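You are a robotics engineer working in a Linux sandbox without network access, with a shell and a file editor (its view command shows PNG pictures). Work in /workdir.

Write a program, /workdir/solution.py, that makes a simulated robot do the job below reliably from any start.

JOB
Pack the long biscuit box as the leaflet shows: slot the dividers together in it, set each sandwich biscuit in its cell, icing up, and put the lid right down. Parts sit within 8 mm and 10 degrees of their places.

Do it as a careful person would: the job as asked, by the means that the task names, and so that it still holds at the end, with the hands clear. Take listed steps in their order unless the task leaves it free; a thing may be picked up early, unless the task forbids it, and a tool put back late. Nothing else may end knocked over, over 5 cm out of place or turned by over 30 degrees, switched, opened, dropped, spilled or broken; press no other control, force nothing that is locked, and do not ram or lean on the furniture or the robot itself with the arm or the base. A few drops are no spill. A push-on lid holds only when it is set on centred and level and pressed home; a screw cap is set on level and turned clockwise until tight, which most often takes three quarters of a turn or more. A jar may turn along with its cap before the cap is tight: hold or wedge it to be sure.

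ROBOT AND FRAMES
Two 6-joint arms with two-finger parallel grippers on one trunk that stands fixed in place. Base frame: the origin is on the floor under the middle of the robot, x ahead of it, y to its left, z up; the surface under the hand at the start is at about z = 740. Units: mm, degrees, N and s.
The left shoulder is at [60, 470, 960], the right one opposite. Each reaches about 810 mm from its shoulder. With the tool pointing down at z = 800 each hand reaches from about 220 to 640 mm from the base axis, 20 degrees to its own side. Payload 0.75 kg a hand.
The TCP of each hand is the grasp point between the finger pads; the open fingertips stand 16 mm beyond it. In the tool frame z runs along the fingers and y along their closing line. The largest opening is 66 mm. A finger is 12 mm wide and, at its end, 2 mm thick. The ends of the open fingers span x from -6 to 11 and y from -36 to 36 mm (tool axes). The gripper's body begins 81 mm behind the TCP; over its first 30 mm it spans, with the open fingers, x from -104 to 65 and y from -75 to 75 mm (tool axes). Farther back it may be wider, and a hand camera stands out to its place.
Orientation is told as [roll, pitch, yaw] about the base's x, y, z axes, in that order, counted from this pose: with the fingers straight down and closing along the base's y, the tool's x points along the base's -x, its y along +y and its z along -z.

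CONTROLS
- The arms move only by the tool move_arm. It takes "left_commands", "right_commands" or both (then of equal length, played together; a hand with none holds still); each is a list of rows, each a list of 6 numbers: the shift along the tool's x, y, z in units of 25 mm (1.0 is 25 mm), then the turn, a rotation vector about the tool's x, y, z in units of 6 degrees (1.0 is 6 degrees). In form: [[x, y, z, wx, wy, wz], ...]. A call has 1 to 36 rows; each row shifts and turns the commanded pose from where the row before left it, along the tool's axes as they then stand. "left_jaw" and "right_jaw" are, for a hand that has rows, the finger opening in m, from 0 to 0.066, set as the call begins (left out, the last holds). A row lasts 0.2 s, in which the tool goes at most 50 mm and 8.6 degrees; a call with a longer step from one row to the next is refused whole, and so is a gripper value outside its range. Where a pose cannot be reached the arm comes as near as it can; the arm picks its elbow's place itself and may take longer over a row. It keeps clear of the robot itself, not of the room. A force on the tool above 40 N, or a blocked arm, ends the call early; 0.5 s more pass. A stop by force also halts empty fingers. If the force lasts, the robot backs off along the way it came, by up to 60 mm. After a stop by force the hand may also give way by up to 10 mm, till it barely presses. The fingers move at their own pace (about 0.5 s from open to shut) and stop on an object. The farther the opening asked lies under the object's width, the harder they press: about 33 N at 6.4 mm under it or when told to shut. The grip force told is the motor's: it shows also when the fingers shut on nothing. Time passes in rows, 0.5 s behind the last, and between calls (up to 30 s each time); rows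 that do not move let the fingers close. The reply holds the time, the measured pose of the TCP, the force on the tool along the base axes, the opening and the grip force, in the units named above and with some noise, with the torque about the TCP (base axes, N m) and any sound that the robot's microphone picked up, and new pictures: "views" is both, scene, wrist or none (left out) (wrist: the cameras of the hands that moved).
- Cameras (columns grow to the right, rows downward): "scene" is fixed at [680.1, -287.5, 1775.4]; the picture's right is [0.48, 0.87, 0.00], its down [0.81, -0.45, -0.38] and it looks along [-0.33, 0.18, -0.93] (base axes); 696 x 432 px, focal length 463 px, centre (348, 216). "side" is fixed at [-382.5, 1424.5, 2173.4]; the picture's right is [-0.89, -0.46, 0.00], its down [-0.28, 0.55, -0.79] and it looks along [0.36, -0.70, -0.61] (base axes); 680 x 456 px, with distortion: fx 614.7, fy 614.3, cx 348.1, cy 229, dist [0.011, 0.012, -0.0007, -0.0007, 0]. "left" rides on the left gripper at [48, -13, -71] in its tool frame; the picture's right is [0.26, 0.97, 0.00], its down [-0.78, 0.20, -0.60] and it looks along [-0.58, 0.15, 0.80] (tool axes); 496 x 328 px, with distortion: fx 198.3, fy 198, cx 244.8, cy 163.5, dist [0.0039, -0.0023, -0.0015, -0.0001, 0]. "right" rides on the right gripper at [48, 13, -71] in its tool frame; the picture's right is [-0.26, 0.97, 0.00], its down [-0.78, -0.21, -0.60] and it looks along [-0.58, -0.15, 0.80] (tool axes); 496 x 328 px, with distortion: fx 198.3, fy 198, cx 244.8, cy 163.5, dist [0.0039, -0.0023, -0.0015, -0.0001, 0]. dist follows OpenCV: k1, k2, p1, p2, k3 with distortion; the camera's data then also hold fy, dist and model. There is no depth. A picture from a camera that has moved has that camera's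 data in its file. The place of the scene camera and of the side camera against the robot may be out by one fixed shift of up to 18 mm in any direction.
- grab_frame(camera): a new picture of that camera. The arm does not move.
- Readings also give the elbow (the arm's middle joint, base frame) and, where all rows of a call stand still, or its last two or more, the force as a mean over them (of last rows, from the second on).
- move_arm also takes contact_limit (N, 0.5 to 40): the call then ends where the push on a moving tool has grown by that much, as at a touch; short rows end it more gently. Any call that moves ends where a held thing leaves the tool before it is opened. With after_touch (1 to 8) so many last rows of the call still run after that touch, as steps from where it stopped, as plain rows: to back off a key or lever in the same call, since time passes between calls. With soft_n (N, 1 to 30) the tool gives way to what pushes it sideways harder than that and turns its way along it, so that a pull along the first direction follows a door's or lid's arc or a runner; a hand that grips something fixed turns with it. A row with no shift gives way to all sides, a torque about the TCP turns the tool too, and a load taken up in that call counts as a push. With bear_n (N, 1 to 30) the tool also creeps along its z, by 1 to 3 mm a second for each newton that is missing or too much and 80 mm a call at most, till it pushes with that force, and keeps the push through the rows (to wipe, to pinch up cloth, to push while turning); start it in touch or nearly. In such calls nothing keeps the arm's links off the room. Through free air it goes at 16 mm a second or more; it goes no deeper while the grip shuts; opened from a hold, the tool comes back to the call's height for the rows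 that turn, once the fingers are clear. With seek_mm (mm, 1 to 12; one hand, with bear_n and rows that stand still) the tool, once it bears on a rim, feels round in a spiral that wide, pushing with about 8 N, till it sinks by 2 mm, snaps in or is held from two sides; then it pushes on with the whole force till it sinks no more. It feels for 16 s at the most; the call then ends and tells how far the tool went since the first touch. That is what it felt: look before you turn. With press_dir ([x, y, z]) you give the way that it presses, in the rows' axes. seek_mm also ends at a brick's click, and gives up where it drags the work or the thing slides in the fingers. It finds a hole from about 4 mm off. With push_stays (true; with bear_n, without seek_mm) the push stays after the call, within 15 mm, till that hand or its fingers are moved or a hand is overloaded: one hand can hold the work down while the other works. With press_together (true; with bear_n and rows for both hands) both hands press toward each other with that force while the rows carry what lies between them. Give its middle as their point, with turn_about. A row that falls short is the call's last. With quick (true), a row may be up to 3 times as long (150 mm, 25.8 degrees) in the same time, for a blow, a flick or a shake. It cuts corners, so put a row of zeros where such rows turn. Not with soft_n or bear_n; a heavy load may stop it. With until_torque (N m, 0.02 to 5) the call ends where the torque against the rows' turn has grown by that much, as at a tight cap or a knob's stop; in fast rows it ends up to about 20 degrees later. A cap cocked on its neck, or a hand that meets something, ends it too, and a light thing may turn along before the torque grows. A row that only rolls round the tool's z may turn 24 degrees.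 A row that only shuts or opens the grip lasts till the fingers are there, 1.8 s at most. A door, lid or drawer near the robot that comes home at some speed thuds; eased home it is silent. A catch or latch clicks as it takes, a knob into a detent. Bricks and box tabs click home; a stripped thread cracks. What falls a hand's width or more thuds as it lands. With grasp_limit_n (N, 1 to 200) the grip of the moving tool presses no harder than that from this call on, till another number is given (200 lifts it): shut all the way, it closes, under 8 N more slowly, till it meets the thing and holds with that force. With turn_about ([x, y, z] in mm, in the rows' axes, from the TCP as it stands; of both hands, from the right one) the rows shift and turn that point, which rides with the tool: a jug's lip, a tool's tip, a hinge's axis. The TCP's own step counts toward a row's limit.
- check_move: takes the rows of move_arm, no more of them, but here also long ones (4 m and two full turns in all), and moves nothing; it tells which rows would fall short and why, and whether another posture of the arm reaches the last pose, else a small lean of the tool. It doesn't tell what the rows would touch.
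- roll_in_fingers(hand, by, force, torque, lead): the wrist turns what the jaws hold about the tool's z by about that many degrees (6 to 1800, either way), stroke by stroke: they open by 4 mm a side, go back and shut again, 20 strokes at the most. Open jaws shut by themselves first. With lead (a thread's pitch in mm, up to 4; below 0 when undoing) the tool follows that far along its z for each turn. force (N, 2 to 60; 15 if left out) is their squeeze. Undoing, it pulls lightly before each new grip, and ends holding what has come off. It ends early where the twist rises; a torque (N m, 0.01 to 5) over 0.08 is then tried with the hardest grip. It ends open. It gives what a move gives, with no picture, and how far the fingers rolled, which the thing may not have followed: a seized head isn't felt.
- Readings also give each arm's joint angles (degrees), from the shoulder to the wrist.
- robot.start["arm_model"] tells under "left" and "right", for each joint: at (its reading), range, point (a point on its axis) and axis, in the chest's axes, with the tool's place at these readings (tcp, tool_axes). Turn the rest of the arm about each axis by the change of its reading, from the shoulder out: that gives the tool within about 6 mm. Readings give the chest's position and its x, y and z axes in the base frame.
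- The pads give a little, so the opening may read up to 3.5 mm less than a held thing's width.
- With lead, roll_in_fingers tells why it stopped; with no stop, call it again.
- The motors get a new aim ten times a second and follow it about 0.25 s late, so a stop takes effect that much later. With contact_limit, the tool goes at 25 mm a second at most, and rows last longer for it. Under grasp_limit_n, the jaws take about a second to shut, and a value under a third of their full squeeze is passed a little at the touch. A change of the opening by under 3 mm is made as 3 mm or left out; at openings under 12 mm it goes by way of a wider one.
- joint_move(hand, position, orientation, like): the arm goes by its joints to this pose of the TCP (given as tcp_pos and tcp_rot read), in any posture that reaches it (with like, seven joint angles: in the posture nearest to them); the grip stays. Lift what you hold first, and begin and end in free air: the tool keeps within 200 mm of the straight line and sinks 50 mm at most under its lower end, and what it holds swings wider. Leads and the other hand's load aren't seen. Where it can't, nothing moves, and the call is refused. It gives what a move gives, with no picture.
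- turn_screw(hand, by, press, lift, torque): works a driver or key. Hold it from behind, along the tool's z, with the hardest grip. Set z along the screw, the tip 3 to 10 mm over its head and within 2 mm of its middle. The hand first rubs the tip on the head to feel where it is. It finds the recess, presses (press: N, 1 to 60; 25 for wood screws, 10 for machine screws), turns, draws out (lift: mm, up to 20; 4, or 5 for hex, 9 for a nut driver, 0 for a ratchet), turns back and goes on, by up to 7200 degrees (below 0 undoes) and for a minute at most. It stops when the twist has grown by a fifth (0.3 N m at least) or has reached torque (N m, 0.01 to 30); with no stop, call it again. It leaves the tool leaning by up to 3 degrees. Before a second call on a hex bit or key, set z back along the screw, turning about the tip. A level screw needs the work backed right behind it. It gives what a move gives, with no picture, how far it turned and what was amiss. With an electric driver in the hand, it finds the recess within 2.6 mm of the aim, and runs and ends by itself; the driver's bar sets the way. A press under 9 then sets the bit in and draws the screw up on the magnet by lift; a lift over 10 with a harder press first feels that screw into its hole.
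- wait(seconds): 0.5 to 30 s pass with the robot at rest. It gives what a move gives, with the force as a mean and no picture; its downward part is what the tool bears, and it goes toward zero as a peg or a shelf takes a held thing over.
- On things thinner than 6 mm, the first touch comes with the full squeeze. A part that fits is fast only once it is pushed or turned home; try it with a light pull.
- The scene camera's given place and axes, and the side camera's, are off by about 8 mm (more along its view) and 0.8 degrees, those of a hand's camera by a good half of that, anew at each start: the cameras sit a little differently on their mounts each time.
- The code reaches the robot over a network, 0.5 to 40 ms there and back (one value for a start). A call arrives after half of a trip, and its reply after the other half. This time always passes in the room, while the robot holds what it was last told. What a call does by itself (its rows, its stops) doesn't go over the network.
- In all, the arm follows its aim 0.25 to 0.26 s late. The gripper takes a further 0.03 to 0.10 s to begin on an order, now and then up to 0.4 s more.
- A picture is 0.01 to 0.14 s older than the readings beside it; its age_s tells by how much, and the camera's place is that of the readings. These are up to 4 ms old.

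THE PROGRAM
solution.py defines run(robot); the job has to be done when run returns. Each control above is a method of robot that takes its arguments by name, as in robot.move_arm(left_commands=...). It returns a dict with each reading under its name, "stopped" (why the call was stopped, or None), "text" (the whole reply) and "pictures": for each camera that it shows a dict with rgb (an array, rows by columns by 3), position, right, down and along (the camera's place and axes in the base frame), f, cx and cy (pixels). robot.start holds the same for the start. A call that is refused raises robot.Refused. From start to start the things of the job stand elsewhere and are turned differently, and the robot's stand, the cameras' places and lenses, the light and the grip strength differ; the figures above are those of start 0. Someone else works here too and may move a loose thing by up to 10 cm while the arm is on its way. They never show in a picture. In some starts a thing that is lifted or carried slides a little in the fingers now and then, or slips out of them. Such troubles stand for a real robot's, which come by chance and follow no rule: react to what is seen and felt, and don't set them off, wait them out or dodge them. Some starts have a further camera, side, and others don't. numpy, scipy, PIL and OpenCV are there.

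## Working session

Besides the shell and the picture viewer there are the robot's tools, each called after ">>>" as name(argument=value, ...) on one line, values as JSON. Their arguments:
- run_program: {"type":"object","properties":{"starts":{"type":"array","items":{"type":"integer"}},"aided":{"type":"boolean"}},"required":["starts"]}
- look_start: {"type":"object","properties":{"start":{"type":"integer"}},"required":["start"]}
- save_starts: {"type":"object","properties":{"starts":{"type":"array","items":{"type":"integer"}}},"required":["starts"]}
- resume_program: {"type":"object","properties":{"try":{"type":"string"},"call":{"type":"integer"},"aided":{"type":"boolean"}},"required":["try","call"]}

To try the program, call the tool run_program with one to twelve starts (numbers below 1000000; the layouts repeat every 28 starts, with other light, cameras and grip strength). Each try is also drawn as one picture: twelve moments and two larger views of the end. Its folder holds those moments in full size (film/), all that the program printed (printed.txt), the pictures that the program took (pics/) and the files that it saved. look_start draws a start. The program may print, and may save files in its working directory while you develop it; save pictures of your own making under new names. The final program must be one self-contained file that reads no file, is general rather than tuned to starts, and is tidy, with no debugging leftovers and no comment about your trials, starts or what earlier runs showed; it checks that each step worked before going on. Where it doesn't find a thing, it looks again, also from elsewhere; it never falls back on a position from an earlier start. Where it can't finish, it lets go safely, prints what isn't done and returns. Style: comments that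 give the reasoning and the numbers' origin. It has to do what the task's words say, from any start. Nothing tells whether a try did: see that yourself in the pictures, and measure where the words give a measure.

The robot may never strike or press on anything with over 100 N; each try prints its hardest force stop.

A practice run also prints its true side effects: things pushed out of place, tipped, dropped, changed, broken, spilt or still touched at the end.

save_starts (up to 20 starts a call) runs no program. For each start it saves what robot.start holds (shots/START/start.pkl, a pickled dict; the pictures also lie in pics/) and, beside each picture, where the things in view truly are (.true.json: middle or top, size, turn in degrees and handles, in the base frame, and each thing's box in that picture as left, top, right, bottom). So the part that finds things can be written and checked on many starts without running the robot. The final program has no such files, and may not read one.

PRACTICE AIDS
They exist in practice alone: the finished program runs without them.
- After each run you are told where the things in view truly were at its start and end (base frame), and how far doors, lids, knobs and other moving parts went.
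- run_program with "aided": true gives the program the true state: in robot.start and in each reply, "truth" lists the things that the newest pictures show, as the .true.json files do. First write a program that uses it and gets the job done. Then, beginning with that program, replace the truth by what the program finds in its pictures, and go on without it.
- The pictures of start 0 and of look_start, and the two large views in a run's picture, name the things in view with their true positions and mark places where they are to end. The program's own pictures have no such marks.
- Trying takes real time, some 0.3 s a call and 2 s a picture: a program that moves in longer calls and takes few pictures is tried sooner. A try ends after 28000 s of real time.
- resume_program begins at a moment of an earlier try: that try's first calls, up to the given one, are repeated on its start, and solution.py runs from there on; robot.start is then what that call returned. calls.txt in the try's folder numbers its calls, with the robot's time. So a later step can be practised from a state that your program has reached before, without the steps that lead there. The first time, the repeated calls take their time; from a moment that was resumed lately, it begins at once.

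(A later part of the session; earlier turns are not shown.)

```bash
cd /workdir && cat src/50_things.py; cat tools/mock.py; nproc
```

```text
# ---------------------------------------------------------------------------------------------
# The things, as measured in the hands' cameras. Each has its origin under its middle, with z up,
# y along the box and x toward the box's back.
# ---------------------------------------------------------------------------------------------

RIM, FLOOR = 34.4, 3.6
CARD_HEIGHT = 26.0
PITCH = 52.0
LID_HEIGHT = 18.5
BISCUIT_HEIGHT = 20.5
MAT, TRAY = TABLE + 6, TABLE + 4


def frame(half_width, half_length, breadth, bottom, inner_bottom, top):
    """Four mitred walls."""
    corners = [(1, 1), (1, -1), (-1, -1), (-1, 1)]
    return [np.array([(sx * (half_width - inward), sy * (half_length - inward), z)
                      for sx, sy in (corners[i], corners[i - 1])
                      for inward, z in ((0, bottom), (0, top), (breadth, inner_bottom), (breadth, top))])
            for i in range(4)]


def ring(half_width, half_length):
    return [(sx * half_width, sy * half_length) for sx, sy in ((1, 1), (1, -1), (-1, -1), (-1, 1), (1, 1))]


class Kind:
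    """What one sort of thing looks like, and the turn (period) that leaves it the same.

    For search(), its colour shows at the heights levels along the lines on, and not along the
    lines off.
    """

    def __init__(self, name, shape, period, levels, on, off):
        self.name, self.shape, self.period = name, shape, period
        self.levels, self.on, self.off = levels, on, off
        self.radius = norm(shape.corners[:, :2]).max()


def biscuit_kind(name, colour, period, radius):
    """A biscuit is known by its icing, whose radius is given over the angle from the back."""
    angles = np.arange(-177.5, 180, 5)
    rim = np.c_[np.cos(np.radians(angles)), np.sin(np.radians(angles)), 0 * angles] * radius(angles)[:, None]
    tangents = np.roll(rim, -1, axis=0) - np.roll(rim, 1, axis=0)
    tangents /= norm(tangents)[:, None]
    # The baked part stands out by 1.3 mm round the icing, whose rim lies 1 mm under its top.
    body = np.vstack([1.07 * rim[::6], 1.07 * rim[::6] + (0, 0, BISCUIT_HEIGHT)])
    rim[:, 2] = BISCUIT_HEIGHT - 1
    shape = Contour(colour, body, rim, tangents, rim + np.cross((0, 0, 1), tangents), dome=1.9)
    loop = np.vstack([rim, rim[:1]])[:, :2]
    return Kind(name, shape, period, [BISCUIT_HEIGHT], [0.4 * loop, 0.75 * loop], [1.35 * loop])


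BOX = Kind("box", Shape("pink", frame(53.5, 131.5, 2.5, 0, FLOOR, RIM)), 180, [RIM - 2, RIM - 16],
           [ring(52, 130)], [ring(42, 120), ring(62, 140)])
RIBBON = [block(-57, 57, -8, 8, LID_HEIGHT, LID_HEIGHT + 1), block(-19, 19, -25, 25, LID_HEIGHT, LID_HEIGHT + 15)]
LID = Kind("lid", Shape("pink", frame(57, 135, 2, 0, 0, LID_HEIGHT)
                        + frame(57, 135, 10.3, LID_HEIGHT - 1.5, LID_HEIGHT - 1.5, LID_HEIGHT), RIBBON),
           180, [LID_HEIGHT], [ring(52, 130)], [ring(36, 114), ring(68, 146)])
ZIGZAG = np.array([(-50, 127), (0, 127), (0, -127), (50, -127)])
LONG = Kind("long divider", Shape("card", [block(-1, 1, -128, 128, 0, CARD_HEIGHT),
                                           block(-50, 0, 126, 128, 0, CARD_HEIGHT),
                                           block(0, 50, -128, -126, 0, CARD_HEIGHT)]),
            180, [CARD_HEIGHT - 2, CARD_HEIGHT - 12], [ZIGZAG], [ZIGZAG + 9, ZIGZAG - 9])
SHORT = Kind("short divider", Shape("card", [block(-50, 50, -1, 1, 0, CARD_HEIGHT)]),
             180, [CARD_HEIGHT - 2, CARD_HEIGHT - 12], [[(-48, 0), (48, 0)]],
             [[(-48, 9), (48, 9)], [(-48, -9), (48, -9)], [(57, 0), (90, 0)], [(-57, 0), (-90, 0)]])
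HEART = biscuit_kind("heart", "rose", 360, lambda a: np.interp(
    np.abs(a), np.arange(0, 181, 10), [10.0, 12.0, 16.2, 18.9, 20.5, 21.1, 20.6, 19.4, 17.9, 16.3, 14.8,
                                       13.7, 13.05, 12.8, 12.8, 13.2, 13.9, 15.2, 16.8]))
FLOWER = biscuit_kind("flower", "green", 60, lambda a: 14.65 + 3.55 * np.abs(np.sin(np.radians(3 * a))) ** 1.4)
ROUND = biscuit_kind("round biscuit", "lilac", 30, lambda a: 17.4 + 0.33 * np.cos(np.radians(12 * a)))
BISCUITS = HEART, FLOWER, ROUND


def breadth(kind, tool):
    """The width of a thing along the closing line of a tool pose on it."""
    return np.ptp(apply(inv(tool), kind.shape.corners)[:, 1])


class Thing:
    """A thing at the pose T, whose height may be out by level_doubt. Once packed, it has a seat."""

    def __init__(self, kind, T, level_doubt=0.5):
        self.kind, self.T, self.level_doubt, self.seat = kind, T, level_doubt, None


def facing(kind, T, yaw):
    """Of the poses in which a thing looks just as at T, the one turned nearest to yaw."""
    return T @ turn("z", yaw + wrap(yaw_of(T) - yaw, kind.period) - yaw_of(T))


def search(view, kind, base, middle, radius, grid=2.0):
    """Likely poses of a kind of thing that stands on the level base, the best first.

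    The picture is laid flat at each of the kind's levels. Only over the thing's footprint does
    its colour show at all of them, and that map is matched with the footprint at every turn.
    """
    half = int((kind.radius + 45) / grid)
    steps = np.arange(-2 * (half + int(radius / grid)), 2 * (half + int(radius / grid)) + 1) * grid / 2
    x, y = np.meshgrid(middle[0] + steps, middle[1] + steps, indexing="ij")
    pixels = [view.pixels(np.stack([x, y, 0 * x + base + z], axis=-1)) for z in kind.levels]
    seen = np.all([view.shows(p) for p in pixels], axis=0).astype(np.float32)
    colour = np.min([sample(view.share(kind.shape.colour), p) for p in pixels], axis=0) * seen
    slack = 3 if kind.radius < 30 else 5
    maps = cv2.dilate(colour, np.ones((slack, slack), np.uint8))[::2, ::2], colour[::2, ::2]
    seen = np.ascontiguousarray(seen[::2, ::2])
    yaws = np.arange(0, kind.period, min(np.degrees(4.0 / kind.radius), 10)) - kind.period / 2
    best, best_yaw = -1.0, 0.0
    for yaw in yaws:
        means = []
        for lines, image in zip((kind.on, kind.off), maps):
            stencil = np.zeros((2 * half + 1, 2 * half + 1), np.float32)
            cv2.polylines(stencil, [np.round((np.array(line) @ turn("z", yaw)[:2, :2].T / grid + half)[:, ::-1])
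                                    .astype(np.int32) for line in lines], False, 1.0)
            total, visible = (cv2.matchTemplate(np.ascontiguousarray(m), stencil / stencil.sum(), cv2.TM_CCORR)
                              for m in (image * seen, seen))
            # A thing that is partly out of sight is judged by the part that shows.
            means.append(total / np.maximum(visible, 0.6))
        score = means[0] - 1.5 * means[1]
        best, best_yaw = np.maximum(best, score), np.where(score > best, yaw, best_yaw)
    peaks = np.argwhere((best == cv2.dilate(best, np.ones((21, 21), np.uint8))) & (best > 0.15))
    found = [(best[i, j], flat(x[2 * (i + half), 0], y[0, 2 * (j + half)], base, best_yaw[i, j])) for i, j in peaks]
    return sorted(found, key=lambda f: -f[0])

"""Kinematic stand-in: python3 tools/mock.py start [seed]; runs solution.py in /workdir/runs/mock<start>"""
import sys,os,pickle,time
start=int(sys.argv[1]);seed=int(sys.argv[2]) if len(sys.argv)>2 else 0
src=open('/workdir/solution.py').read();exec(open('/workdir/tools/truth.py').read())
d=f'/workdir/runs/mock{start}';os.makedirs(d,exist_ok=True);os.chdir(d)
G={'__name__':'sol'};exec(compile(src,'solution.py','exec'),G);globals().update({k:v for k,v in G.items() if not k.startswith('__')})
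rng=np.random.default_rng(seed+start)
COL=dict(pink=(220,135,150),card=(225,225,215),rose=(230,145,172),green=(130,185,150),lilac=(165,140,205),dark=(30,28,27),wood=(180,133,85),gold=(200,155,80),blue=(100,135,160),tray=(190,183,165),bake=(150,100,50),floor=(110,90,80))
class O:
    def __init__(s,kind,T): s.kind,s.T=kind,T
def sol(colour,solids): return (colour,solids,Shape('x',solids,spacing=500).planes)
class Mock:
    class Refused(Exception): pass
    def __init__(s):
        st=pickle.load(open(f'/workdir/shots/{start}/start.pkl','rb'));T=truth(start);s.st=st;s.t=0;s.calls=0;s.pics=0
        s.obj=[]
        for t in T:
            k={'long biscuit box':BOX,'long divider':LONG,'short divider':SHORT}.get(t['name']) or {'h':HEART,'f':FLOWER,'r':ROUND}[t['name'][0]]
            s.obj.append(O(k,flat(*t['centre'][:2],t['foot_top_z'][0],t['yaw']+(0 if k is SHORT else 90))))
        s.box=[o for o in s.obj if o.kind is BOX][0];b=s.box.T
        import json;l=json.load(open('/workdir/tools/lids.json'))[str(start%28)];s.obj.append(O(LID,flat(max(l[0],b[0,3]+140),l[1],TABLE,0)))
        sh=[o.T for o in s.obj if o.kind is SHORT];s.mat=flat(*np.mean([x[:2,3] for x in sh],0),TABLE,wrap(yaw_of(sh[0]),180))
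        bi=[o.T for o in s.obj if o.kind in(HEART,FLOWER,ROUND)];s.tray=flat(*np.mean([x[:2,3] for x in bi],0),TABLE,yaw_of(bi[0]))
        s.edge=b[0,3]-130
        s.solids={}
        for k in(BOX,LID,LONG,SHORT):
            s.solids[k]=[(k.shape.colour,[k.shape.corners[8*i:8*i+8] for i in range(len(k.shape.corners)//8)],k.shape.planes)]
        s.solids[BOX].append(sol('gold',[block(-51,51,-129,129,0,FLOOR)]))
        s.solids[LID].append(sol('card',[block(-57.3,57.3,-7.5,7.5,18,19),block(-18,18,-26,26,19,30),block(-15,15,-23,23,19,33)]))
        for k in(HEART,FLOWER,ROUND): s.solids[k]=[sol('bake',[k.shape.corners*(.8,.8,.97)])]
        s.static=[(s.mat,sol('blue',[block(-200,70,-140,140,0,6)])),(s.tray,sol('tray',[block(-130,155,-105,105,0,4)]))]
        s.a={}
        for side in('left','right'):
            R=pose(st[side+'_tcp_pos'],Rotation.from_euler('xyz',st[side+'_tcp_rot'],degrees=True).as_matrix())@DOWN;v=View(st['pictures'][side]);nom=inv(R)@v.T
            s.a[side]=dict(cmd=R,q=joints(side,R),off=rng.normal(size=6)*FIXED_ERROR*.7,nom=nom,mount=nom@step(rng.normal(size=6)*(3,3,3,.3,.3,.3)),jaw=66.,held=None,rays=v.rays(np.stack(np.meshgrid(np.arange(992)/2-.25,np.arange(656)/2-.25),-1)).astype(np.float32),v=v)
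        s.start=s.reply();s.start['pictures']=st['pictures'];s.start['left_joint angles']=s.start['right_joint angles']=[0]*7;s.hook=None
    def true(s,side): a=s.a[side];return forward(side,a['q']+a['off']+VARYING_ERROR*np.sin(a['q']/25))
    def reply(s,text='',stopped=None):
        r=dict(time=round(s.t,1),text=text,stopped=stopped,pictures={})
        for side,a in s.a.items():
            T=forward(side,a['q']);r[side+'_tcp_pos']=T[:3,3].round(1).tolist();r[side+'_tcp_rot']=Rotation.from_matrix((T@DOWN)[:3,:3]).as_euler('xyz',degrees=True).round(1).tolist();r[side+'_joint angles']=[0]*7;r[side+'_opening']=a['jaw'];r[side+'_grip_force']=3. if a['held'] or a['jaw']<.5 else 0.;r[side+'_contact_force']=[0,0,0]
        return r
    def render(s,side):
        s.pics+=1;a=s.a[side];v=a['v'];H=s.true(side);C=H@a['mount'];rays=a['rays'];w=rays@C[:3,:3].T.astype(np.float32)
        z=((TABLE-C[2,3])/np.minimum(w[...,2],-1e-3)).astype(np.float32);im=np.where((C[0,3]+z*w[...,0]>s.edge)[...,None],np.float32(COL['wood']),np.float32(COL['floor']))
        items=s.static+[(o.T,p) for o in s.obj for p in s.solids[o.kind]]+[(H,sol('dark',[on_finger(p,k,a['jaw']) for p in(WEDGE,KNUCKLE) for k in(1,-1)]))]
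        for T,(col,solids,planes) in items:
            U=inv(C)@T;eye=inv(U)[:3,3]
            for pts,pl in zip(solids,planes):
                P=apply(U,pts)
                if P[:,2].max()<2: continue
                P[:,2]=np.maximum(P[:,2],2);px=v.project(P)*2;lo=np.clip(px.min(0)-8,0,(992,656)).astype(int);hi=np.clip(px.max(0)+8,0,(992,656)).astype(int)
                if (hi<=lo).any(): continue
                sl=np.s_[lo[1]:hi[1],lo[0]:hi[0]];rate=rays[sl]@(pl[:,:3]@U[:3,:3].T).T.astype(np.float32);rate[rate==0]=1e-9
                t=(-(pl[:,:3]@eye+pl[:,3])).astype(np.float32)/rate;e=np.where(rate<0,t,-1e9);k=e.argmax(-1);e=e.max(-1);hit=(e<np.where(rate>0,t,1e9).min(-1))&(e>0)&(e<z[sl])
                z[sl][hit]=e[hit];im[sl][hit]=np.float32(COL[col])*(.75+.25*np.abs((pl[:,:3]@T[:3,:3].T)[:,2]))[k[hit]][:,None]
        for o in s.obj:
            if o.kind in(HEART,FLOWER,ROUND):
                P=apply(inv(C)@o.T,o.kind.shape.points)
                if P[:,2].min()<10 or o.T[:3,2]@(C[:3,3]-o.T[:3,3])<25: continue
                m=np.zeros(z.shape,np.uint8);cv2.fillPoly(m,[((v.project(P)*2+.5)*8).astype(np.int32)],1,shift=3);m=cv2.erode(m,np.ones((2,2),np.uint8))>0
                U=inv(C)@o.T;dz=(U[:3,2]@apply(U,(0,0,BISCUIT_HEIGHT)))/(rays[m]@U[:3,2]);ok=dz<z[m]+.5;mm=m.copy();mm[m]=ok;im[mm]=COL[o.kind.shape.colour];z[mm]=dz[ok]
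        im=cv2.GaussianBlur(cv2.resize(im,(496,328),interpolation=cv2.INTER_AREA),(0,0),.5)+rng.normal(size=(328,496,3))*2
        N=forward(side,a['q'])@a['nom'];p=dict(s.st['pictures'][side]);p.update(rgb=im.clip(0,255).astype(np.uint8),position=N[:3,3],right=N[:3,0],down=N[:3,1],along=N[:3,2]);return p
    def joint_move(s,hand,position,orientation,like=None):
        a=s.a[hand];a['cmd']=pose(position,Rotation.from_euler('xyz',orientation,degrees=True).as_matrix())@DOWN;a['q']=joints(hand,a['cmd'])-SAG*.5;return s.reply()
    def wait(s,seconds): s.t+=seconds;return s.reply()
    def grab_frame(s,camera): return dict(pictures={camera:s.render(camera) if camera in s.a else s.st['pictures'][camera]})
    def drop(s,a):
        o=a['held'];a['held']=None;r=inv(s.box.T)@o.T;inside=(np.abs(r[:2,3])<(52,130)).all() and o is not s.box
        z=TABLE+(((RIM-16.5 if abs(yaw_of(r))<5 else RIM) if o.kind is LID else FLOOR) if inside else 4*(np.abs(apply(inv(s.tray),o.T[:3,3])[:2]-(12,0))<(142,105)).all())
        if o.T[2,3]-z>14 or o.T[2,3]-z<-7: print('MOCK release',o.kind.name,'from',round(o.T[2,3]-z,1))
        o.T=flat(o.T[0,3],o.T[1,3],z,yaw_of(o.T))
    def move_arm(s,views=None,**k):
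        s.calls+=1;text=''
        for side,a in s.a.items():
            rows=k.get(side+'_commands')
            if not rows: continue
            assert 1<=len(rows)<=36
            if side+'_jaw' in k:
                j=k[side+'_jaw']*1000;assert 0<=j<=66.001;H=s.true(side)
                if a['held'] and j>a['jaw']: s.drop(a)
                if a['held']: j=a['jaw']
                if not a['held'] and j<a['jaw']:
                    for o in s.obj:
                        U=inv(o.T)@H;pts=apply(U,[(1.7,y,TIP-3) for y in np.arange(-a['jaw']/2,a['jaw']/2,.25)]);ins=np.zeros(len(pts),bool)
                        for pl in (o.kind.shape.planes if o.kind is not LID else s.solids[LID][1][2][2:]): ins|=((pts@pl[:,:3].T+pl[:,3])<0).all(1)
                        if ins.any() and ins.sum()*.25>j:
                            mid=pts[ins].mean(0);G=inv(U)
                            if o.kind in(LONG,SHORT,BOX): G=about((1.7,0,TIP-3),turn('z',-wrap(np.degrees(np.arctan2(G[1,0],G[0,0])),90)))@G
                            G=shift(y=-apply(G,mid)[1])@G;a['held']=o;a['grip']=G;j=ins.sum()*.25-1;break
                if not a['held'] or j>=a['jaw'] or 'grip' in a: a['jaw']=j if j>0 or not a['held'] else a['jaw']
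            for n,row in enumerate(rows):
                r=np.array(row)*(25,25,25,6,6,6)
                if norm(r[:3])>50 or norm(r[3:])>8.6: raise s.Refused('row too long')
                a['cmd']=a['cmd']@step(r);aim=joints(side,a['cmd']);s.t+=.2
                if stretch(side,a['cmd'])>605.5 or (aim<JOINT_RANGE[:,0]).any() or (aim>JOINT_RANGE[:,1]).any() or np.abs(aim-a['q']).max()>60:
                    text='out of reach';print('MOCK out of reach',side,aim,a['q']);a['cmd']=forward(side,a['q']);break
                ld=np.ones(6);ld[1]=apart(a['cmd'],pose(SHOULDER[side]))/480;w=ld*TRAIL*np.abs(1+.2*rng.normal(size=6));a['q']=np.clip(a['q'],aim-SAG*ld-w,aim-SAG*ld+w)
                H=s.true(side)
                if a['held'] and a['held'].kind is LID and (H@a['grip'])[2,3]<TABLE+17.9 and apart(H,s.box.T)<30:
                    U=shift(z=TABLE+17.9-(H@a['grip'])[2,3])@H;a['q']=a['q']+joints(side,U)-joints(side,H);H=s.true(side)
                if a['held']:
                    o=a['held'];old=o.T;o.T=H@a['grip']
                    if o is s.box:
                        for p in s.obj:
                            if p is not o and (np.abs((inv(old)@p.T)[:2,3])<(52,130)).all(): p.T=o.T@inv(old)@p.T
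                low=apply(H,[(0,0,TIP),(65,75,-81),(65,-75,-81),(-104,75,-81),(-104,-75,-81)])[:,2]
                if low[0]<TABLE or low[1:].min()<TABLE+RIM: print('MOCK low',side,low)
                if norm(s.true('left')[:3,3]-s.true('right')[:3,3])<200 and s.calls>2: print('MOCK hands close')
            s.t+=.5
        if s.hook: s.hook(s)
        r=s.reply(text)
        if views: r['pictures']={side:s.render(side) for side in s.a if k.get(side+'_commands')}
        return r
m=Mock();t0=time.time()
if len(sys.argv)>3: exec(open(sys.argv[3]).read())
G['run'](m)
B=inv(m.box.T);out=[]
for o in m.obj:
    r=B@o.T
    if o is not m.box: out.append(f"{o.kind.name[:2]}({r[0,3]:.0f},{r[1,3]:.0f},{wrap(yaw_of(r),o.kind.period or 1e-6):.0f})" if (np.abs(r[:2,3])<(52,130)).all() else o.kind.name[:2]+'-')
print(f'mock {start}: t={m.t:.0f} calls={m.calls} pics={m.pics} real={time.time()-t0:.0f}',' '.join(out))
2
```

>>> run_program(starts=[126,124,118,121,117,122], aided=true)

```text
start 126: the program ran to its end; ended at 746 s after 425 calls; force stops 0; side effects: none; picture: runs/046_start126/film.png
truly, at the start (base frame, mm): long biscuit box middle [374.0, 8.0, 757.0], turned -84.0 degrees; long divider middle [343.0, -357.0, 759.0], turned -83.0 degrees; short divider middle [463.0, -267.0, 759.0], turned 7.0 degrees; short divider middle [469.0, -317.0, 759.0], turned 7.0 degrees; short divider middle [475.0, -367.0, 759.0], turned 7.0 degrees; short divider middle [481.0, -416.0, 759.0], turned 7.0 degrees; heart sandwich biscuit middle [375.0, 214.0, 754.0], turned -93.0 degrees; flower sandwich biscuit middle [315.0, 349.0, 754.0], turned -93.0 degrees; round sandwich biscuit middle [510.0, 273.0, 754.0], turned -93.0 degrees; heart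 sandwich biscuit middle [381.0, 345.0, 754.0], turned -93.0 degrees; flower sandwich biscuit middle [440.0, 210.0, 754.0], turned -93.0 degrees; flower sandwich biscuit middle [312.0, 283.0, 754.0], turned -93.0 degrees; heart sandwich biscuit middle [447.0, 342.0, 754.0], turned -93.0 degrees; round sandwich biscuit middle [506.0, 207.0, 754.0], turned -93.0 degrees; flower sandwich biscuit middle [378.0, 279.0, 754.0], turned -93.0 degrees; heart sandwich biscuit middle [309.0, 217.0, 754.0], turned -93.0 degrees
truly, at the end (base frame, mm): long biscuit box middle [373.0, -13.0, 757.0], turned -81.0 degrees; long divider middle [374.0, -12.0, 757.0], turned -81.0 degrees; short divider middle [362.0, 66.0, 757.0], turned 9.0 degrees; short divider middle [370.0, 14.0, 757.0], turned 10.0 degrees; short divider middle [378.0, -37.0, 757.0], turned 6.0 degrees; short divider middle [385.0, -89.0, 757.0], turned 4.0 degrees; heart sandwich biscuit middle [338.0, 39.0, 754.0], turned -83.0 degrees; flower sandwich biscuit middle [389.0, 45.0, 754.0], turned -82.0 degrees; round sandwich biscuit middle [400.0, -6.0, 754.0], turned -81.0 degrees; heart sandwich biscuit middle [382.0, 93.0, 754.0], turned -81.0 degrees; flower sandwich biscuit middle [414.0, -108.0, 754.0], turned -82.0 degrees; flower sandwich biscuit middle [332.0, 87.0, 754.0], turned -82.0 degrees; heart sandwich biscuit middle [405.0, -60.0, 754.0], turned -79.0 degrees; round sandwich biscuit middle [348.0, -16.0, 754.0], turned -81.0 degrees; flower sandwich biscuit middle [354.0, -64.0, 754.0], turned -82.0 degrees; heart sandwich biscuit middle [363.0, -117.0, 754.0], turned -82.0 degrees
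The box is packed and its lid is down.

start 124: the program ran to its end; ended at 927 s after 525 calls; force stops 0; side effects: none; picture: runs/046_start124/film.png
truly, at the start (base frame, mm): long biscuit box middle [381.0, -140.0, 757.0], turned -85.0 degrees; long divider middle [355.0, -490.0, 759.0], turned -75.0 degrees; short divider middle [462.0, -385.0, 759.0], turned 15.0 degrees; short divider middle [474.0, -433.0, 759.0], turned 15.0 degrees; short divider middle [487.0, -481.0, 759.0], turned 15.0 degrees; short divider middle [500.0, -530.0, 759.0], turned 15.0 degrees; heart sandwich biscuit middle [388.0, 78.0, 754.0], turned -96.0 degrees; flower sandwich biscuit middle [337.0, 216.0, 754.0], turned -96.0 degrees; round sandwich biscuit middle [526.0, 129.0, 754.0], turned -96.0 degrees; heart sandwich biscuit middle [402.0, 209.0, 754.0], turned -96.0 degrees; flower sandwich biscuit middle [453.0, 71.0, 754.0], turned -96.0 degrees; flower sandwich biscuit middle [329.0, 151.0, 754.0], turned -96.0 degrees; heart sandwich biscuit middle [468.0, 202.0, 754.0], turned -96.0 degrees; round sandwich biscuit middle [519.0, 63.0, 754.0], turned -96.0 degrees; flower sandwich biscuit middle [395.0, 143.0, 754.0], turned -96.0 degrees; heart sandwich biscuit middle [322.0, 85.0, 754.0], turned -96.0 degrees
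truly, at the end (base frame, mm): long biscuit box middle [387.0, -132.0, 757.0], turned -85.0 degrees; long divider middle [386.0, -132.0, 757.0], turned 95.0 degrees; short divider middle [384.0, -106.0, 757.0], turned 5.0 degrees; short divider middle [392.0, -210.0, 757.0], turned 4.0 degrees; short divider middle [388.0, -158.0, 757.0], turned 3.0 degrees; short divider middle [379.0, -54.0, 757.0], turned 6.0 degrees; heart sandwich biscuit middle [414.0, -183.0, 754.0], turned -84.0 degrees; flower sandwich biscuit middle [420.0, -234.0, 754.0], turned -85.0 degrees; round sandwich biscuit middle [412.0, -132.0, 754.0], turned -84.0 degrees; heart sandwich biscuit middle [368.0, -237.0, 754.0], turned -85.0 degrees; flower sandwich biscuit middle [406.0, -79.0, 754.0], turned -86.0 degrees; flower sandwich biscuit middle [365.0, -186.0, 754.0], turned -85.0 degrees; heart sandwich biscuit middle [355.0, -83.0, 754.0], turned -86.0 degrees; round sandwich biscuit middle [361.0, -135.0, 754.0], turned -114.0 degrees; flower sandwich biscuit middle [348.0, -33.0, 754.0], turned -85.0 degrees; heart sandwich biscuit middle [404.0, -25.0, 754.0], turned -84.0 degrees
Trouble: the heart has caught on a wall.
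Trouble: the left arm has stopped short: it is held back.
Trouble: the round biscuit isn't where it was.
The box is packed and its lid is down.

start 118: the program ran to its end; ended at 842 s after 485 calls; force stops 0; side effects: none; picture: runs/046_start118/film.png
truly, at the start (base frame, mm): long biscuit box middle [365.0, -124.0, 757.0], turned -101.0 degrees; long divider middle [337.0, -433.0, 759.0], turned -91.0 degrees; short divider middle [468.0, -360.0, 759.0], turned -1.0 degrees; short divider middle [467.0, -410.0, 759.0], turned -1.0 degrees; short divider middle [467.0, -460.0, 759.0], turned -1.0 degrees; short divider middle [466.0, -510.0, 759.0], turned -1.0 degrees; heart sandwich biscuit middle [357.0, 142.0, 754.0], turned -104.0 degrees; flower sandwich biscuit middle [325.0, 286.0, 754.0], turned -104.0 degrees; round sandwich biscuit middle [501.0, 175.0, 754.0], turned -104.0 degrees; heart sandwich biscuit middle [389.0, 271.0, 754.0], turned -104.0 degrees; flower sandwich biscuit middle [421.0, 127.0, 754.0], turned -104.0 degrees; flower sandwich biscuit middle [309.0, 222.0, 754.0], turned -104.0 degrees; heart sandwich biscuit middle [453.0, 255.0, 754.0], turned -104.0 degrees; round sandwich biscuit middle [485.0, 111.0, 754.0], turned -104.0 degrees; flower sandwich biscuit middle [373.0, 206.0, 754.0], turned -104.0 degrees; heart sandwich biscuit middle [293.0, 158.0, 754.0], turned -104.0 degrees
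truly, at the end (base frame, mm): long biscuit box middle [372.0, -111.0, 757.0], turned -102.0 degrees; long divider middle [372.0, -111.0, 757.0], turned -102.0 degrees; short divider middle [356.0, -187.0, 757.0], turned -10.0 degrees; short divider middle [367.0, -136.0, 757.0], turned -11.0 degrees; short divider middle [378.0, -85.0, 757.0], turned -15.0 degrees; short divider middle [389.0, -35.0, 757.0], turned -14.0 degrees; heart sandwich biscuit middle [357.0, -54.0, 754.0], turned -102.0 degrees; flower sandwich biscuit middle [375.0, -218.0, 754.0], turned -102.0 degrees; round sandwich biscuit middle [398.0, -119.0, 754.0], turned -102.0 degrees; heart sandwich biscuit middle [385.0, -169.0, 754.0], turned -102.0 degrees; flower sandwich biscuit middle [406.0, -66.0, 754.0], turned -103.0 degrees; flower sandwich biscuit middle [335.0, -157.0, 754.0], turned -101.0 degrees; heart sandwich biscuit middle [416.0, -13.0, 754.0], turned -102.0 degrees; round sandwich biscuit middle [346.0, -103.0, 754.0], turned -102.0 degrees; flower sandwich biscuit middle [366.0, -5.0, 754.0], turned -103.0 degrees; heart sandwich biscuit middle [323.0, -205.0, 754.0], turned -101.0 degrees
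The box is packed and its lid is down.

start 121: the program ran to its end; ended at 929 s after 522 calls; force stops 0; side effects: none; picture: runs/046_start121/film.png
truly, at the start (base frame, mm): long biscuit box middle [473.0, -119.0, 757.0], turned -99.0 degrees; long divider middle [443.0, -420.0, 759.0], turned -104.0 degrees; short divider middle [598.0, -411.0, 759.0], turned -24.0 degrees; short divider middle [578.0, -457.0, 759.0], turned -24.0 degrees; short divider middle [558.0, -503.0, 759.0], turned -24.0 degrees; short divider middle [538.0, -549.0, 759.0], turned -24.0 degrees; heart sandwich biscuit middle [522.0, 114.0, 754.0], turned -82.0 degrees; flower sandwich biscuit middle [438.0, 235.0, 754.0], turned -82.0 degrees; round sandwich biscuit middle [644.0, 197.0, 754.0], turned -82.0 degrees; heart sandwich biscuit middle [504.0, 244.0, 754.0], turned -82.0 degrees; flower sandwich biscuit middle [587.0, 122.0, 754.0], turned -82.0 degrees; flower sandwich biscuit middle [447.0, 170.0, 754.0], turned -82.0 degrees; heart sandwich biscuit middle [569.0, 253.0, 754.0], turned -82.0 degrees; round sandwich biscuit middle [652.0, 131.0, 754.0], turned -82.0 degrees; flower sandwich biscuit middle [513.0, 179.0, 754.0], turned -82.0 degrees; heart sandwich biscuit middle [456.0, 105.0, 754.0], turned -82.0 degrees
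truly, at the end (base frame, mm): long biscuit box middle [467.0, -134.0, 757.0], turned -96.0 degrees; long divider middle [468.0, -133.0, 757.0], turned -96.0 degrees; short divider middle [465.0, -159.0, 757.0], turned -8.0 degrees; short divider middle [476.0, -56.0, 757.0], turned -12.0 degrees; short divider middle [459.0, -210.0, 757.0], turned -6.0 degrees; short divider middle [470.0, -107.0, 757.0], turned -7.0 degrees; heart sandwich biscuit middle [445.0, -76.0, 754.0], turned -97.0 degrees; flower sandwich biscuit middle [482.0, -235.0, 754.0], turned -99.0 degrees; round sandwich biscuit middle [492.0, -136.0, 754.0], turned -96.0 degrees; heart sandwich biscuit middle [428.0, -232.0, 754.0], turned -96.0 degrees; flower sandwich biscuit middle [499.0, -85.0, 754.0], turned -95.0 degrees; flower sandwich biscuit middle [435.0, -182.0, 754.0], turned -96.0 degrees; heart sandwich biscuit middle [486.0, -188.0, 754.0], turned -97.0 degrees; round sandwich biscuit middle [441.0, -129.0, 754.0], turned -96.0 degrees; flower sandwich biscuit middle [451.0, -26.0, 754.0], turned -95.0 degrees; heart sandwich biscuit middle [502.0, -31.0, 754.0], turned -93.0 degrees
The box is packed and its lid is down.

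start 117: the program ran to its end; ended at 951 s after 535 calls; force stops 0; side effects: none; picture: runs/046_start117/film.png
truly, at the start (base frame, mm): long biscuit box middle [469.0, -163.0, 757.0], turned -92.0 degrees; long divider middle [420.0, -496.0, 759.0], turned 111.0 degrees; short divider middle [583.0, -382.0, 759.0], turned 4.0 degrees; short divider middle [586.0, -432.0, 759.0], turned 4.0 degrees; short divider middle [590.0, -482.0, 759.0], turned 4.0 degrees; short divider middle [593.0, -532.0, 759.0], turned 4.0 degrees; heart sandwich biscuit middle [514.0, 57.0, 754.0], turned -86.0 degrees; flower sandwich biscuit middle [438.0, 184.0, 754.0], turned -86.0 degrees; round sandwich biscuit middle [641.0, 133.0, 754.0], turned -86.0 degrees; heart sandwich biscuit middle [504.0, 189.0, 754.0], turned -86.0 degrees; flower sandwich biscuit middle [580.0, 62.0, 754.0], turned -86.0 degrees; flower sandwich biscuit middle [443.0, 118.0, 754.0], turned -86.0 degrees; heart sandwich biscuit middle [570.0, 194.0, 754.0], turned -86.0 degrees; round sandwich biscuit middle [646.0, 67.0, 754.0], turned -86.0 degrees; flower sandwich biscuit middle [509.0, 123.0, 754.0], turned -86.0 degrees; heart sandwich biscuit middle [448.0, 52.0, 754.0], turned -86.0 degrees
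truly, at the end (base frame, mm): long biscuit box middle [467.0, -174.0, 757.0], turned -90.0 degrees; long divider middle [467.0, -175.0, 757.0], turned -90.0 degrees; short divider middle [467.0, -252.0, 757.0], turned 1.0 degrees; short divider middle [467.0, -200.0, 757.0], turned 0.0 degrees; short divider middle [467.0, -148.0, 757.0], turned -1.0 degrees; short divider middle [468.0, -96.0, 757.0], turned -2.0 degrees; heart sandwich biscuit middle [439.0, -278.0, 754.0], turned -91.0 degrees; flower sandwich biscuit middle [494.0, -121.0, 754.0], turned -89.0 degrees; round sandwich biscuit middle [493.0, -175.0, 754.0], turned -90.0 degrees; heart sandwich biscuit middle [440.0, -121.0, 754.0], turned -90.0 degrees; flower sandwich biscuit middle [441.0, -226.0, 754.0], turned -90.0 degrees; flower sandwich biscuit middle [445.0, -71.0, 754.0], turned -90.0 degrees; heart sandwich biscuit middle [495.0, -226.0, 754.0], turned -90.0 degrees; round sandwich biscuit middle [441.0, -176.0, 754.0], turned -89.0 degrees; flower sandwich biscuit middle [494.0, -275.0, 754.0], turned -90.0 degrees; heart sandwich biscuit middle [495.0, -69.0, 754.0], turned -89.0 degrees
The box is packed and its lid is down.

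start 122: the program ran to its end; ended at 934 s after 532 calls; force stops 0; side effects: none; picture: runs/046_start122/film.png
truly, at the start (base frame, mm): long biscuit box middle [375.0, -110.0, 757.0], turned -105.0 degrees; long divider middle [368.0, -447.0, 759.0], turned -84.0 degrees; short divider middle [489.0, -359.0, 759.0], turned 6.0 degrees; short divider middle [494.0, -409.0, 759.0], turned 6.0 degrees; short divider middle [499.0, -458.0, 759.0], turned 6.0 degrees; short divider middle [505.0, -508.0, 759.0], turned 6.0 degrees; heart sandwich biscuit middle [377.0, 119.0, 754.0], turned -89.0 degrees; flower sandwich biscuit middle [309.0, 250.0, 754.0], turned -89.0 degrees; round sandwich biscuit middle [508.0, 188.0, 754.0], turned -89.0 degrees; heart sandwich biscuit middle [375.0, 251.0, 754.0], turned -89.0 degrees; flower sandwich biscuit middle [443.0, 120.0, 754.0], turned -89.0 degrees; flower sandwich biscuit middle [310.0, 184.0, 754.0], turned -89.0 degrees; heart sandwich biscuit middle [441.0, 253.0, 754.0], turned -89.0 degrees; round sandwich biscuit middle [509.0, 122.0, 754.0], turned -89.0 degrees; flower sandwich biscuit middle [376.0, 185.0, 754.0], turned -89.0 degrees; heart sandwich biscuit middle [311.0, 118.0, 754.0], turned -89.0 degrees
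truly, at the end (base frame, mm): long biscuit box middle [377.0, -105.0, 757.0], turned -105.0 degrees; long divider middle [378.0, -105.0, 757.0], turned 75.0 degrees; short divider middle [357.0, -180.0, 757.0], turned -16.0 degrees; short divider middle [371.0, -130.0, 757.0], turned -16.0 degrees; short divider middle [385.0, -80.0, 757.0], turned -16.0 degrees; short divider middle [399.0, -29.0, 757.0], turned -16.0 degrees; heart sandwich biscuit middle [366.0, -47.0, 754.0], turned -106.0 degrees; flower sandwich biscuit middle [373.0, -212.0, 754.0], turned -105.0 degrees; round sandwich biscuit middle [405.0, -115.0, 754.0], turned -106.0 degrees; heart sandwich biscuit middle [323.0, -198.0, 754.0], turned -105.0 degrees; flower sandwich biscuit middle [417.0, -66.0, 754.0], turned -107.0 degrees; flower sandwich biscuit middle [378.0, 1.0, 754.0], turned -106.0 degrees; heart sandwich biscuit middle [389.0, -162.0, 754.0], turned -105.0 degrees; round sandwich biscuit middle [352.0, -97.0, 754.0], turned -106.0 degrees; flower sandwich biscuit middle [340.0, -148.0, 754.0], turned -105.0 degrees; heart sandwich biscuit middle [429.0, -12.0, 754.0], turned -105.0 degrees
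Trouble: the long divider has been moved.
The box is packed and its lid is down.
```

```bash
cd /workdir; cat tools/t47.py; for s in 126 124 121 117; do python3 tools/t47.py 046_start$s; done 2>&1 | cut -c1-170
```

```text
import pickle,glob,sys,numpy as np
for f in sorted(glob.glob('src/[1-8]*.py')): exec(open(f).read())
np.set_printoptions(suppress=True,precision=1,linewidth=200)
KIND={k.name:k for k in BISCUITS}
def items(run):
  for f in sorted(glob.glob(f'runs/{run}_*/dbg.pkl')):
    D=pickle.load(open(f,'rb'))
    for s in D['insp']:
        if s['kind'] not in KIND: continue
        lk=D['looks'][s['pic']-1];tr=lk['truth'];tr=tr['things'] if isinstance(tr,dict) else tr
        box=[t for t in tr if t['name']=='long biscuit box'];bs=[t for t in tr if t['name'].startswith(s['kind'].split()[0]+' sand')]
        if not box or not bs: continue
        cards=[t for t in tr if t['name']=='short divider']
        B=flat(*box[0]['centre'][:2],TABLE,box[0]['yaw']+90)
        rel=[apply(inv(B),t['centre']) for t in bs];p=min(rel,key=lambda p:norm(p-apply(s['found'],(0,0,10.3))))
        yield f,D,s,lk,B,p
if __name__=='__main__':
  R=[]
  for f,D,s,lk,B,p in items(sys.argv[1]):
    H=inv(s['box'])@s['T']@DOWN;y=yaw_of(H);lean=-unstep(turn('z',-y)@H)[4]
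    e=p-apply(s['found'],(0,0,10.3));e0=p-apply(inv(s['box'])@s['T']@s['prior'],(0,0,10.3));Rz=turn('z',-y)[:3,:3]
    R.append((s['kind'][0],s['low'],lean,*(Rz@e),*(Rz@e0),*e))
  for k in 'frh':
   for low in (False,):
    for lo,hi in ((-5,4),(4,11),(11,18),(18,25),(25,40)):
        A=np.array([r[3:] for r in R if lo<=r[2]<hi and r[0]==k and r[1]==low])
        if len(A): print(k,low,lo,hi,len(A),'fwd,side,up',A[:,:3].mean(0),'sd',A[:,:3].std(0),'prior',A[:,3:6].mean(0),A[:,3:6].std(0),'boxframe',A[:,6:].mean(0))
```

```bash
cd /workdir && grep -n -B14 -A6 TROUBLE runs/046_start124/log.txt | cut -c1-170 | head -120
```

```text
468-   fit 164 <genexpr> heart m32 s0.54 pic 59 [ -0.29  -0.92  -4.66   4.94 -10.15   2.72]
469-   fit 165 locate box m186 s0.86 pic 59 
470-      -> box [392.4 -140.2 740.1] yaw 4.98 tilt 0.00 0.00 off [-0.85 -0.18 -0.01  0.38 -0.96  2.96]
471-   IN BOX heart [26.9 -51.7 48.7] yaw -0.61 tilt -0.49 1.14
472-      mv r by [ -1.06  -0.42 -10.66] err [-0.23 -0.29 -0.05] str 379 sag [ 0.   -1.08 -0.47 -0.06 -0.12  0.07]
473-      mv r by [  0.23   0.29 -19.54] err [ 0.03 -0.44  0.02] str 378 sag [ 0.   -1.08 -0.47 -0.06 -0.12  0.07]
474-look 60 right t=461.4 open 32.0 sq 1.7 [426.4 -193.0 770.1] yaw 49.82 tilt -1.25 -22.41
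475-   fit 166 <genexpr> heart m25 s0.45 pic 60 [-0.27 -0.62 -1.06  0.26 -2.89 -0.41]
476-   fit 167 <genexpr> heart m29 s0.64 pic 60 [ 3.45 -0.51 -6.93  1.98  0.67 -0.6 ]
477-   LOW heart [23.0 -57.3 23.5] yaw -0.05 tilt -2.11 -1.40
478-      mv r by [ 0.    0.   29.82] err [ 0.17 -0.35  0.32] str 380 sag [ 0.   -1.08 -0.47 -0.06 -0.12  0.07]
479-      mv r by [-21.27 263.67  -0.47] err [-0.85 -1.38 -3.63] str 567 sag [-0.   -1.12 -0.58 -0.04 -0.08  0.03]
480-      mv r by [  0.85   1.38 -38.22] err [-0.17 -0.73 -1.16] str 565 sag [-0.   -1.12 -0.58 -0.04 -0.08  0.03]
481-      mv r by [ 0.    0.   31.62] err [ 0.38 -0.93 -0.25] str 566 sag [-0.   -1.12 -0.58 -0.04 -0.08  0.03]
482:TROUBLE the heart has caught on a wall
483-      mv r by [1.53 1.99 2.76] err [-1.27 -0.6  -1.48] str 571 sag [-0.01 -1.06 -0.79 -0.06  0.07 -0.04]
484-look 61 right t=475.7 open 66.0 sq 0.0 [407.4 72.0 791.2] yaw 37.66 tilt -0.09 -21.50
485-   fit 168 locate heart m70 s0.97 pic 61 
486-      -> heart [403.0 73.1 746.1] yaw -6.08 tilt 0.00 0.00 off [-0.84 -0.13 -0.04 -0.19 -1.61  2.67]
487-      mv r by [ -0.49  -1.13 -14.69] err [-0.86  0.11 -1.04] str 570 sag [-0.04 -1.09 -0.78 -0.03  0.05 -0.11]
488-      mv r by [  0.86  -0.11 -14.96] err [-0.3  -0.25 -0.66] str 569 sag [-0.04 -1.09 -0.78 -0.03  0.05 -0.11]
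--
658-look 79 left t=656.0 open 65.9 sq 0.1 [529.1 54.2 789.4] yaw -35.50 tilt -0.24 -21.19
659-   fit 233 locate round biscuit m69 s0.96 pic 79 
660-      -> round biscuit [526.9 58.2 744.0] yaw -5.82 tilt 0.00 0.00 off [ 1.37 -0.65  0.21 -5.28 -1.7  -0.84]
661-      mv l by [  0.76   1.63 -13.98] err [ 0.42 -0.79  0.55] str 548 sag [-0.06 -1.13 -0.63 -0.05 -0.08  0.1 ]
662-      mv l by [ -0.42   0.79 -16.55] err [-1.09 -0.35 -0.8 ] str 548 sag [-0.06 -1.13 -0.63 -0.05 -0.08  0.1 ]
663-shut left 33.7 1.2 (2.5,) [528.8 56.3 755.3] yaw -35.70 tilt 0.01 -20.83
664-      mv l by [ 0.    0.   46.47] err [-0.77 -0.81  0.76] str 550 sag [-0.06 -1.13 -0.63 -0.05 -0.08  0.1 ]
665-      mv l by [-266.5  -138.09   -0.81] err [ 0.56 -0.29  0.06] str 513 sag [-0.09 -1.19 -0.5   0.01 -0.22  0.08]
666-look 80 left t=670.5 open 33.5 sq 2.2 [261.9 -83.6 803.3] yaw -59.74 tilt -0.22 -20.91
667-   fit 234 <genexpr> round biscuit m55 s0.89 pic 80 [-1.07 -0.16 -1.26  0.31  3.66 -0.22]
668-   fit 235 <genexpr> round biscuit m57 s0.97 pic 80 [-0.16 -0.27 -2.72 -0.5   5.11 -0.78]
669-      mv l by [ -0.47   1.46 -51.  ] err [ 0.59  0.1  13.39] str 499 sag [-0.09 -1.19 -0.5   0.01 -0.22  0.08]
670-      mv l by [ 0.    0.   22.81] err [-1.61 -3.78 15.93] str 506 sag [-0.09 -1.19 -0.5   0.01 -0.22  0.08]
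671-      mv l by [ 42.92 500.71 136.97] err [-0.13 -4.92 21.43] str 316 sag [ 0.37 -0.89  0.53 -0.12 -1.1   0.43]
672:TROUBLE the left arm has stopped short: it is held back
673-      mv r by [ -56.48  361.69 -157.04] err [-0.53 -0.89  0.23] str 442 sag [ 0.05 -1.1  -0.56 -0.05  0.05  0.09]
674-look 81 right t=685.5 open 66.0 sq 0.0 [260.5 -83.4 784.5] yaw 14.82 tilt -0.62 0.42
675-   fit 236 locate round biscuit m0 s0.00 pic 81 
676:TROUBLE the round biscuit isn't where it was
677-      mv r by [-45.07   7.34 151.12] err [ 0.22 -0.05 -0.75] str 466 sag [ 0.03 -1.15 -0.53  0.01  0.02  0.04]
678-look 82 right t=688.2 open 66.0 sq 0.1 [215.7 -76.2 935.4] yaw -5.05 tilt -0.25 -0.13
679-   fit 237 locate round biscuit m71 s0.99 pic 82 
680-      -> round biscuit [269.2 -136.7 741.7] yaw -6.78 tilt 0.00 0.00 off [-0.84 -0.52 -0.26 -0.52 -1.29  2.72]
681-      mv r by [  53.64  -58.81 -152.93] err [-0.85  1.38  0.15] str 398 sag [-0.03 -1.14 -0.53  0.01  0.07 -0.06]
682-look 83 right t=692.5 open 66.0 sq 0.0 [268.1 -135.0 783.9] yaw 37.93 tilt 0.20 0.13
```

```bash
cd /workdir && python3 tools/t47.py 046 | cut -c1-170; cat tools/debug.py
```

```text
f False -5 4 14 fwd,side,up [-0.2  0.4  1.1] sd [0.5 0.5 1. ] prior [1.  0.3 1.3] [1.3 0.6 1.4] boxframe [-0.3  0.2  1.1]
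f False 4 11 4 fwd,side,up [-0.5 -0.6  1.8] sd [0.7 0.6 0.7] prior [ 1.1 -0.4  1. ] [1.2 0.5 1. ] boxframe [-0.4 -0.2  1.8]
f False 11 18 2 fwd,side,up [-0.4 -0.2  1.5] sd [0.9 0.8 0.8] prior [1.1 0.1 2. ] [0.  0.7 1.6] boxframe [-0.5  0.   1.5]
f False 18 25 3 fwd,side,up [-1.1 -0.8  2.3] sd [0.6 0.3 0.6] prior [-0.5 -0.8  2.1] [1.  0.1 0.8] boxframe [-1.4 -0.2  2.3]
f False 25 40 5 fwd,side,up [0.5 0.2 0.6] sd [1.1 0.4 0.4] prior [0.6 0.2 0.6] [0.9 0.4 0.5] boxframe [ 0.8 -0.   0.6]
r False -5 4 4 fwd,side,up [0.3 0.1 1.1] sd [0.7 0.4 0.6] prior [1.7 0.2 1.7] [1.2 0.4 0.1] boxframe [0.3 0.4 1.1]
r False 4 11 4 fwd,side,up [-0.2 -0.2  0.3] sd [0.7 0.9 0.5] prior [ 0.7 -0.2  1.4] [0.6 0.9 0.8] boxframe [ 0.4 -0.3  0.3]
r False 18 25 2 fwd,side,up [ 0.2 -0.3  0.2] sd [0.6 0.4 0.6] prior [ 0.  -0.3  1.1] [0.1 0.5 0.3] boxframe [ 0.  -0.3  0.2]
r False 25 40 3 fwd,side,up [ 2.3 -0.7  0.4] sd [0.3 0.3 0.3] prior [ 1.2 -1.   0.9] [0.1 0.3 0.3] boxframe [ 1.1 -2.1  0.4]
h False -5 4 15 fwd,side,up [-0.8 -0.   1.7] sd [1.4 0.7 1.3] prior [ 0.  -0.1  1.6] [1.7 0.6 1.4] boxframe [-0.7  0.4  1.7]
h False 11 18 8 fwd,side,up [-0.6 -0.2  0.9] sd [1.2 0.7 2. ] prior [0.1 0.1 1.1] [1.8 0.6 1.3] boxframe [-0.7  0.4  0.9]
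h False 18 25 6 fwd,side,up [-1.3  0.7  1.1] sd [0.6 0.4 0.8] prior [0.1 0.8 2.1] [1.  0.4 1.1] boxframe [-1.4 -0.   1.1]
h False 25 40 2 fwd,side,up [-1.   0.4  1.2] sd [0.2 0.4 1. ] prior [-1.2  0.6  1. ] [1.2 0.3 0.1] boxframe [-1.   0.1  1.2]

# ---- debug ----
import pickle, os, sys, time
np.set_printoptions(suppress=True,precision=2,linewidth=200)
_fit=fit_outline;DBG=dict(n=0,tag='',ims={},on=True)
def _draw(view,placed,others,label,sc=1.5):
    im=cv2.resize((255*(view.rgb[...,::-1]/255)**.8).astype(np.uint8),None,fx=sc,fy=sc,interpolation=cv2.INTER_CUBIC)
    for i,(s,T) in enumerate(placed):
        p,t=s.outline(view,T,others+placed[:i]+placed[i+1:])
        if not len(p): continue
        px,out=normals(view,T,p,t);off,cl=find_edges(view,s.colour,px,out,2)
        for (u,v),o,c in zip(px,off,cl): cv2.circle(im,(int((u+.5)*sc),int((v+.5)*sc)),1,(0,255,0) if c>.25 and abs(o)<1 else (255,0,0),-1)
    im=im[::-1,::-1].copy();cv2.putText(im,label,(4,18),0,.55,(0,255,255),1);return im
_LOG=open('log.txt','w');_robot=[None]
def log(*a): print(*a,file=_LOG,flush=True)
def fit_outline(view,place,sigma,others=lambda x:[],reaches=(12,6,3,2),start=None):
    f=_fit(view,place,sigma,others,reaches,start);pl=place(f.x)
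    if pl[0][0].colour!='dark':
        DBG['n']+=1;name=[k.name for k in globals().values() if isinstance(k,Kind) and k.shape is pl[0][0]]
        label=f"{DBG['n']} {sys._getframe(1).f_code.co_name} {name[0] if name else ''} m{f.matched} s{f.share:.2f}"
        log('   fit',label,'pic',DBG.get('pic'),'' if len(f.x)==10 else f.x)
        DBG['ims'][DBG['n']]=cv2.imencode('.jpg',_draw(view,pl,others(f.x),label),[1,85])[1]
    return f
_look=Hand.look
def look(self):
    v=_look(self);DBG['pic']=DBG.get('pic',0)+1
    DBG.setdefault('looks',[]).append(dict(side=self.side,q=self.q,offset=self.offset,mount=self.mount,opening=self.opening,grip=self.grip,held=self.held and self.held.kind.name,time=self.reply.get('time'),truth=self.reply.get('truth'),
        picture={k:(cv2.imencode('.png',np.asarray(x,np.uint8))[1] if k=='rgb' else x) for k,x in self.reply['pictures'][self.side].items()}))
    log(f"look {DBG['pic']} {self.side} t={self.reply.get('time')} open {self.opening} sq {self.squeeze}",p4(self.T@shift(z=TIP)@DOWN));return v
Hand.look=look
_loc=Hand.locate
def locate(self,thing,*a,**k):
    r=_loc(self,thing,*a,**k)
    if r: log('      ->',thing.kind.name,p4(thing.T),'off',self.offset)
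    return r
Hand.locate=locate
_play=Hand.play
def play(self,*a,**k):
    r=_play(self,*a,**k)
    if not r: log('PLAY STOPPED',self.reply['stopped'],[l for l in self.reply['text'].split('\n') if 'reach' in l])
    s=[l for l in self.reply['text'].split('\n') if any(w in l for w in('sound','heard','thud','click','crack'))]
    if s: log('SOUND',self.reply['time'],s)
    return r
Hand.play=play
_move=Hand.move
def move(self,*goals,**k):
    q0,T0,lag=self.q,self.T,np.c_[self.sag,TRAIL];r=_move(self,*goals,**k);g=goals[-1]
    DBG.setdefault('moves',[]).append(dict(side=self.side,q0=q0,q=self.q,aim=self.aim,want=joints(self.side,g)-self.offset,lag=lag,k=k,T0=T0,T=self.T,goal=g,held=self.held and self.held.kind.name,by=sys._getframe(1).f_code.co_name))
    tip=lambda T:apply(T,(0,0,TIP))
    log('      mv',self.side[0],'by',tip(g)-tip(T0),'err',tip(self.T)-tip(g),'str',round(stretch(self.side,g)),'sag',self.sag);return r
Hand.move=move
_shut=Hand.shut
def shut(self,*a,**k):
    _shut(self,*a,**k);log('shut',self.side,self.opening,self.reply[self.side+'_grip_force'],a,p4(self.T@shift(z=TIP)@DOWN))
Hand.shut=shut
_insp=Table.inspect
def inspect(self,hand,*a,**k):
    g=hand.grip;r=_insp(self,hand,*a,**k);log('   IN BOX' if k.get('box',True) else '   LOW',hand.held.kind.name,p4(r))
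    DBG.setdefault('insp',[]).append(dict(pic=DBG['pic'],kind=hand.held.kind.name,box=self.box.T,prior=g,grip=hand.grip,T=hand.T,found=r,low=not k.get('box',True),source=hand.source,parts=[(p.kind.name,p.T) for p in self.packed()]));return r
Table.inspect=inspect
_meas=Table.measure
def measure(self,hand,part,*a,**k):
    r=_meas(self,hand,part,*a,**k);log('   MEASURED',part.kind.name,None if r is None else p4(inv(part.seat)@r));return r
Table.measure=measure
_ti=Trouble.__init__
def ti(self,*a): log('TROUBLE',*a);_ti(self,*a)
Trouble.__init__=ti
def p4(T):
    y=yaw_of(T);l=unstep(turn('z',-y)@T);return f'[{T[0,3]:.1f} {T[1,3]:.1f} {T[2,3]:.1f}] yaw {y:.2f} tilt {l[3]:.2f} {l[4]:.2f}'
_run=run
def run(robot):
    try: _run(robot)
    except Exception:
        import traceback;log(traceback.format_exc());print(traceback.format_exc()[-600:])
    finally: pickle.dump(DBG,open('dbg.pkl','wb'))
```

```bash
cd /workdir && ls runs/046_start124; awk '$0 ~ /t=|^[0-9]/' runs/046_start124/calls.txt | sed -n 370,395p | cut -c1-220
```

```text
calls.txt
dbg.pkl
film
film.png
log.txt
pics
printed.txt
solution.py
370 649.0 s move_arm
371 653.4 s joint_move
372 655.3 s move_arm
373 656.0 s move_arm
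374 657.6 s move_arm
375 659.8 s move_arm
376 662.7 s move_arm
377 664.3 s wait
378 666.4 s move_arm
379 669.8 s move_arm
380 670.5 s move_arm
381 673.4 s move_arm
382 674.1 s move_arm
383 675.2 s move_arm
384 676.8 s move_arm
385 677.6 s joint_move
386 681.1 s move_arm
387 682.0 s joint_move
388 684.8 s move_arm
389 685.5 s move_arm
390 687.5 s move_arm
391 688.2 s move_arm
392 689.3 s joint_move
393 691.8 s move_arm
394 692.5 s move_arm
395 694.5 s move_arm
```

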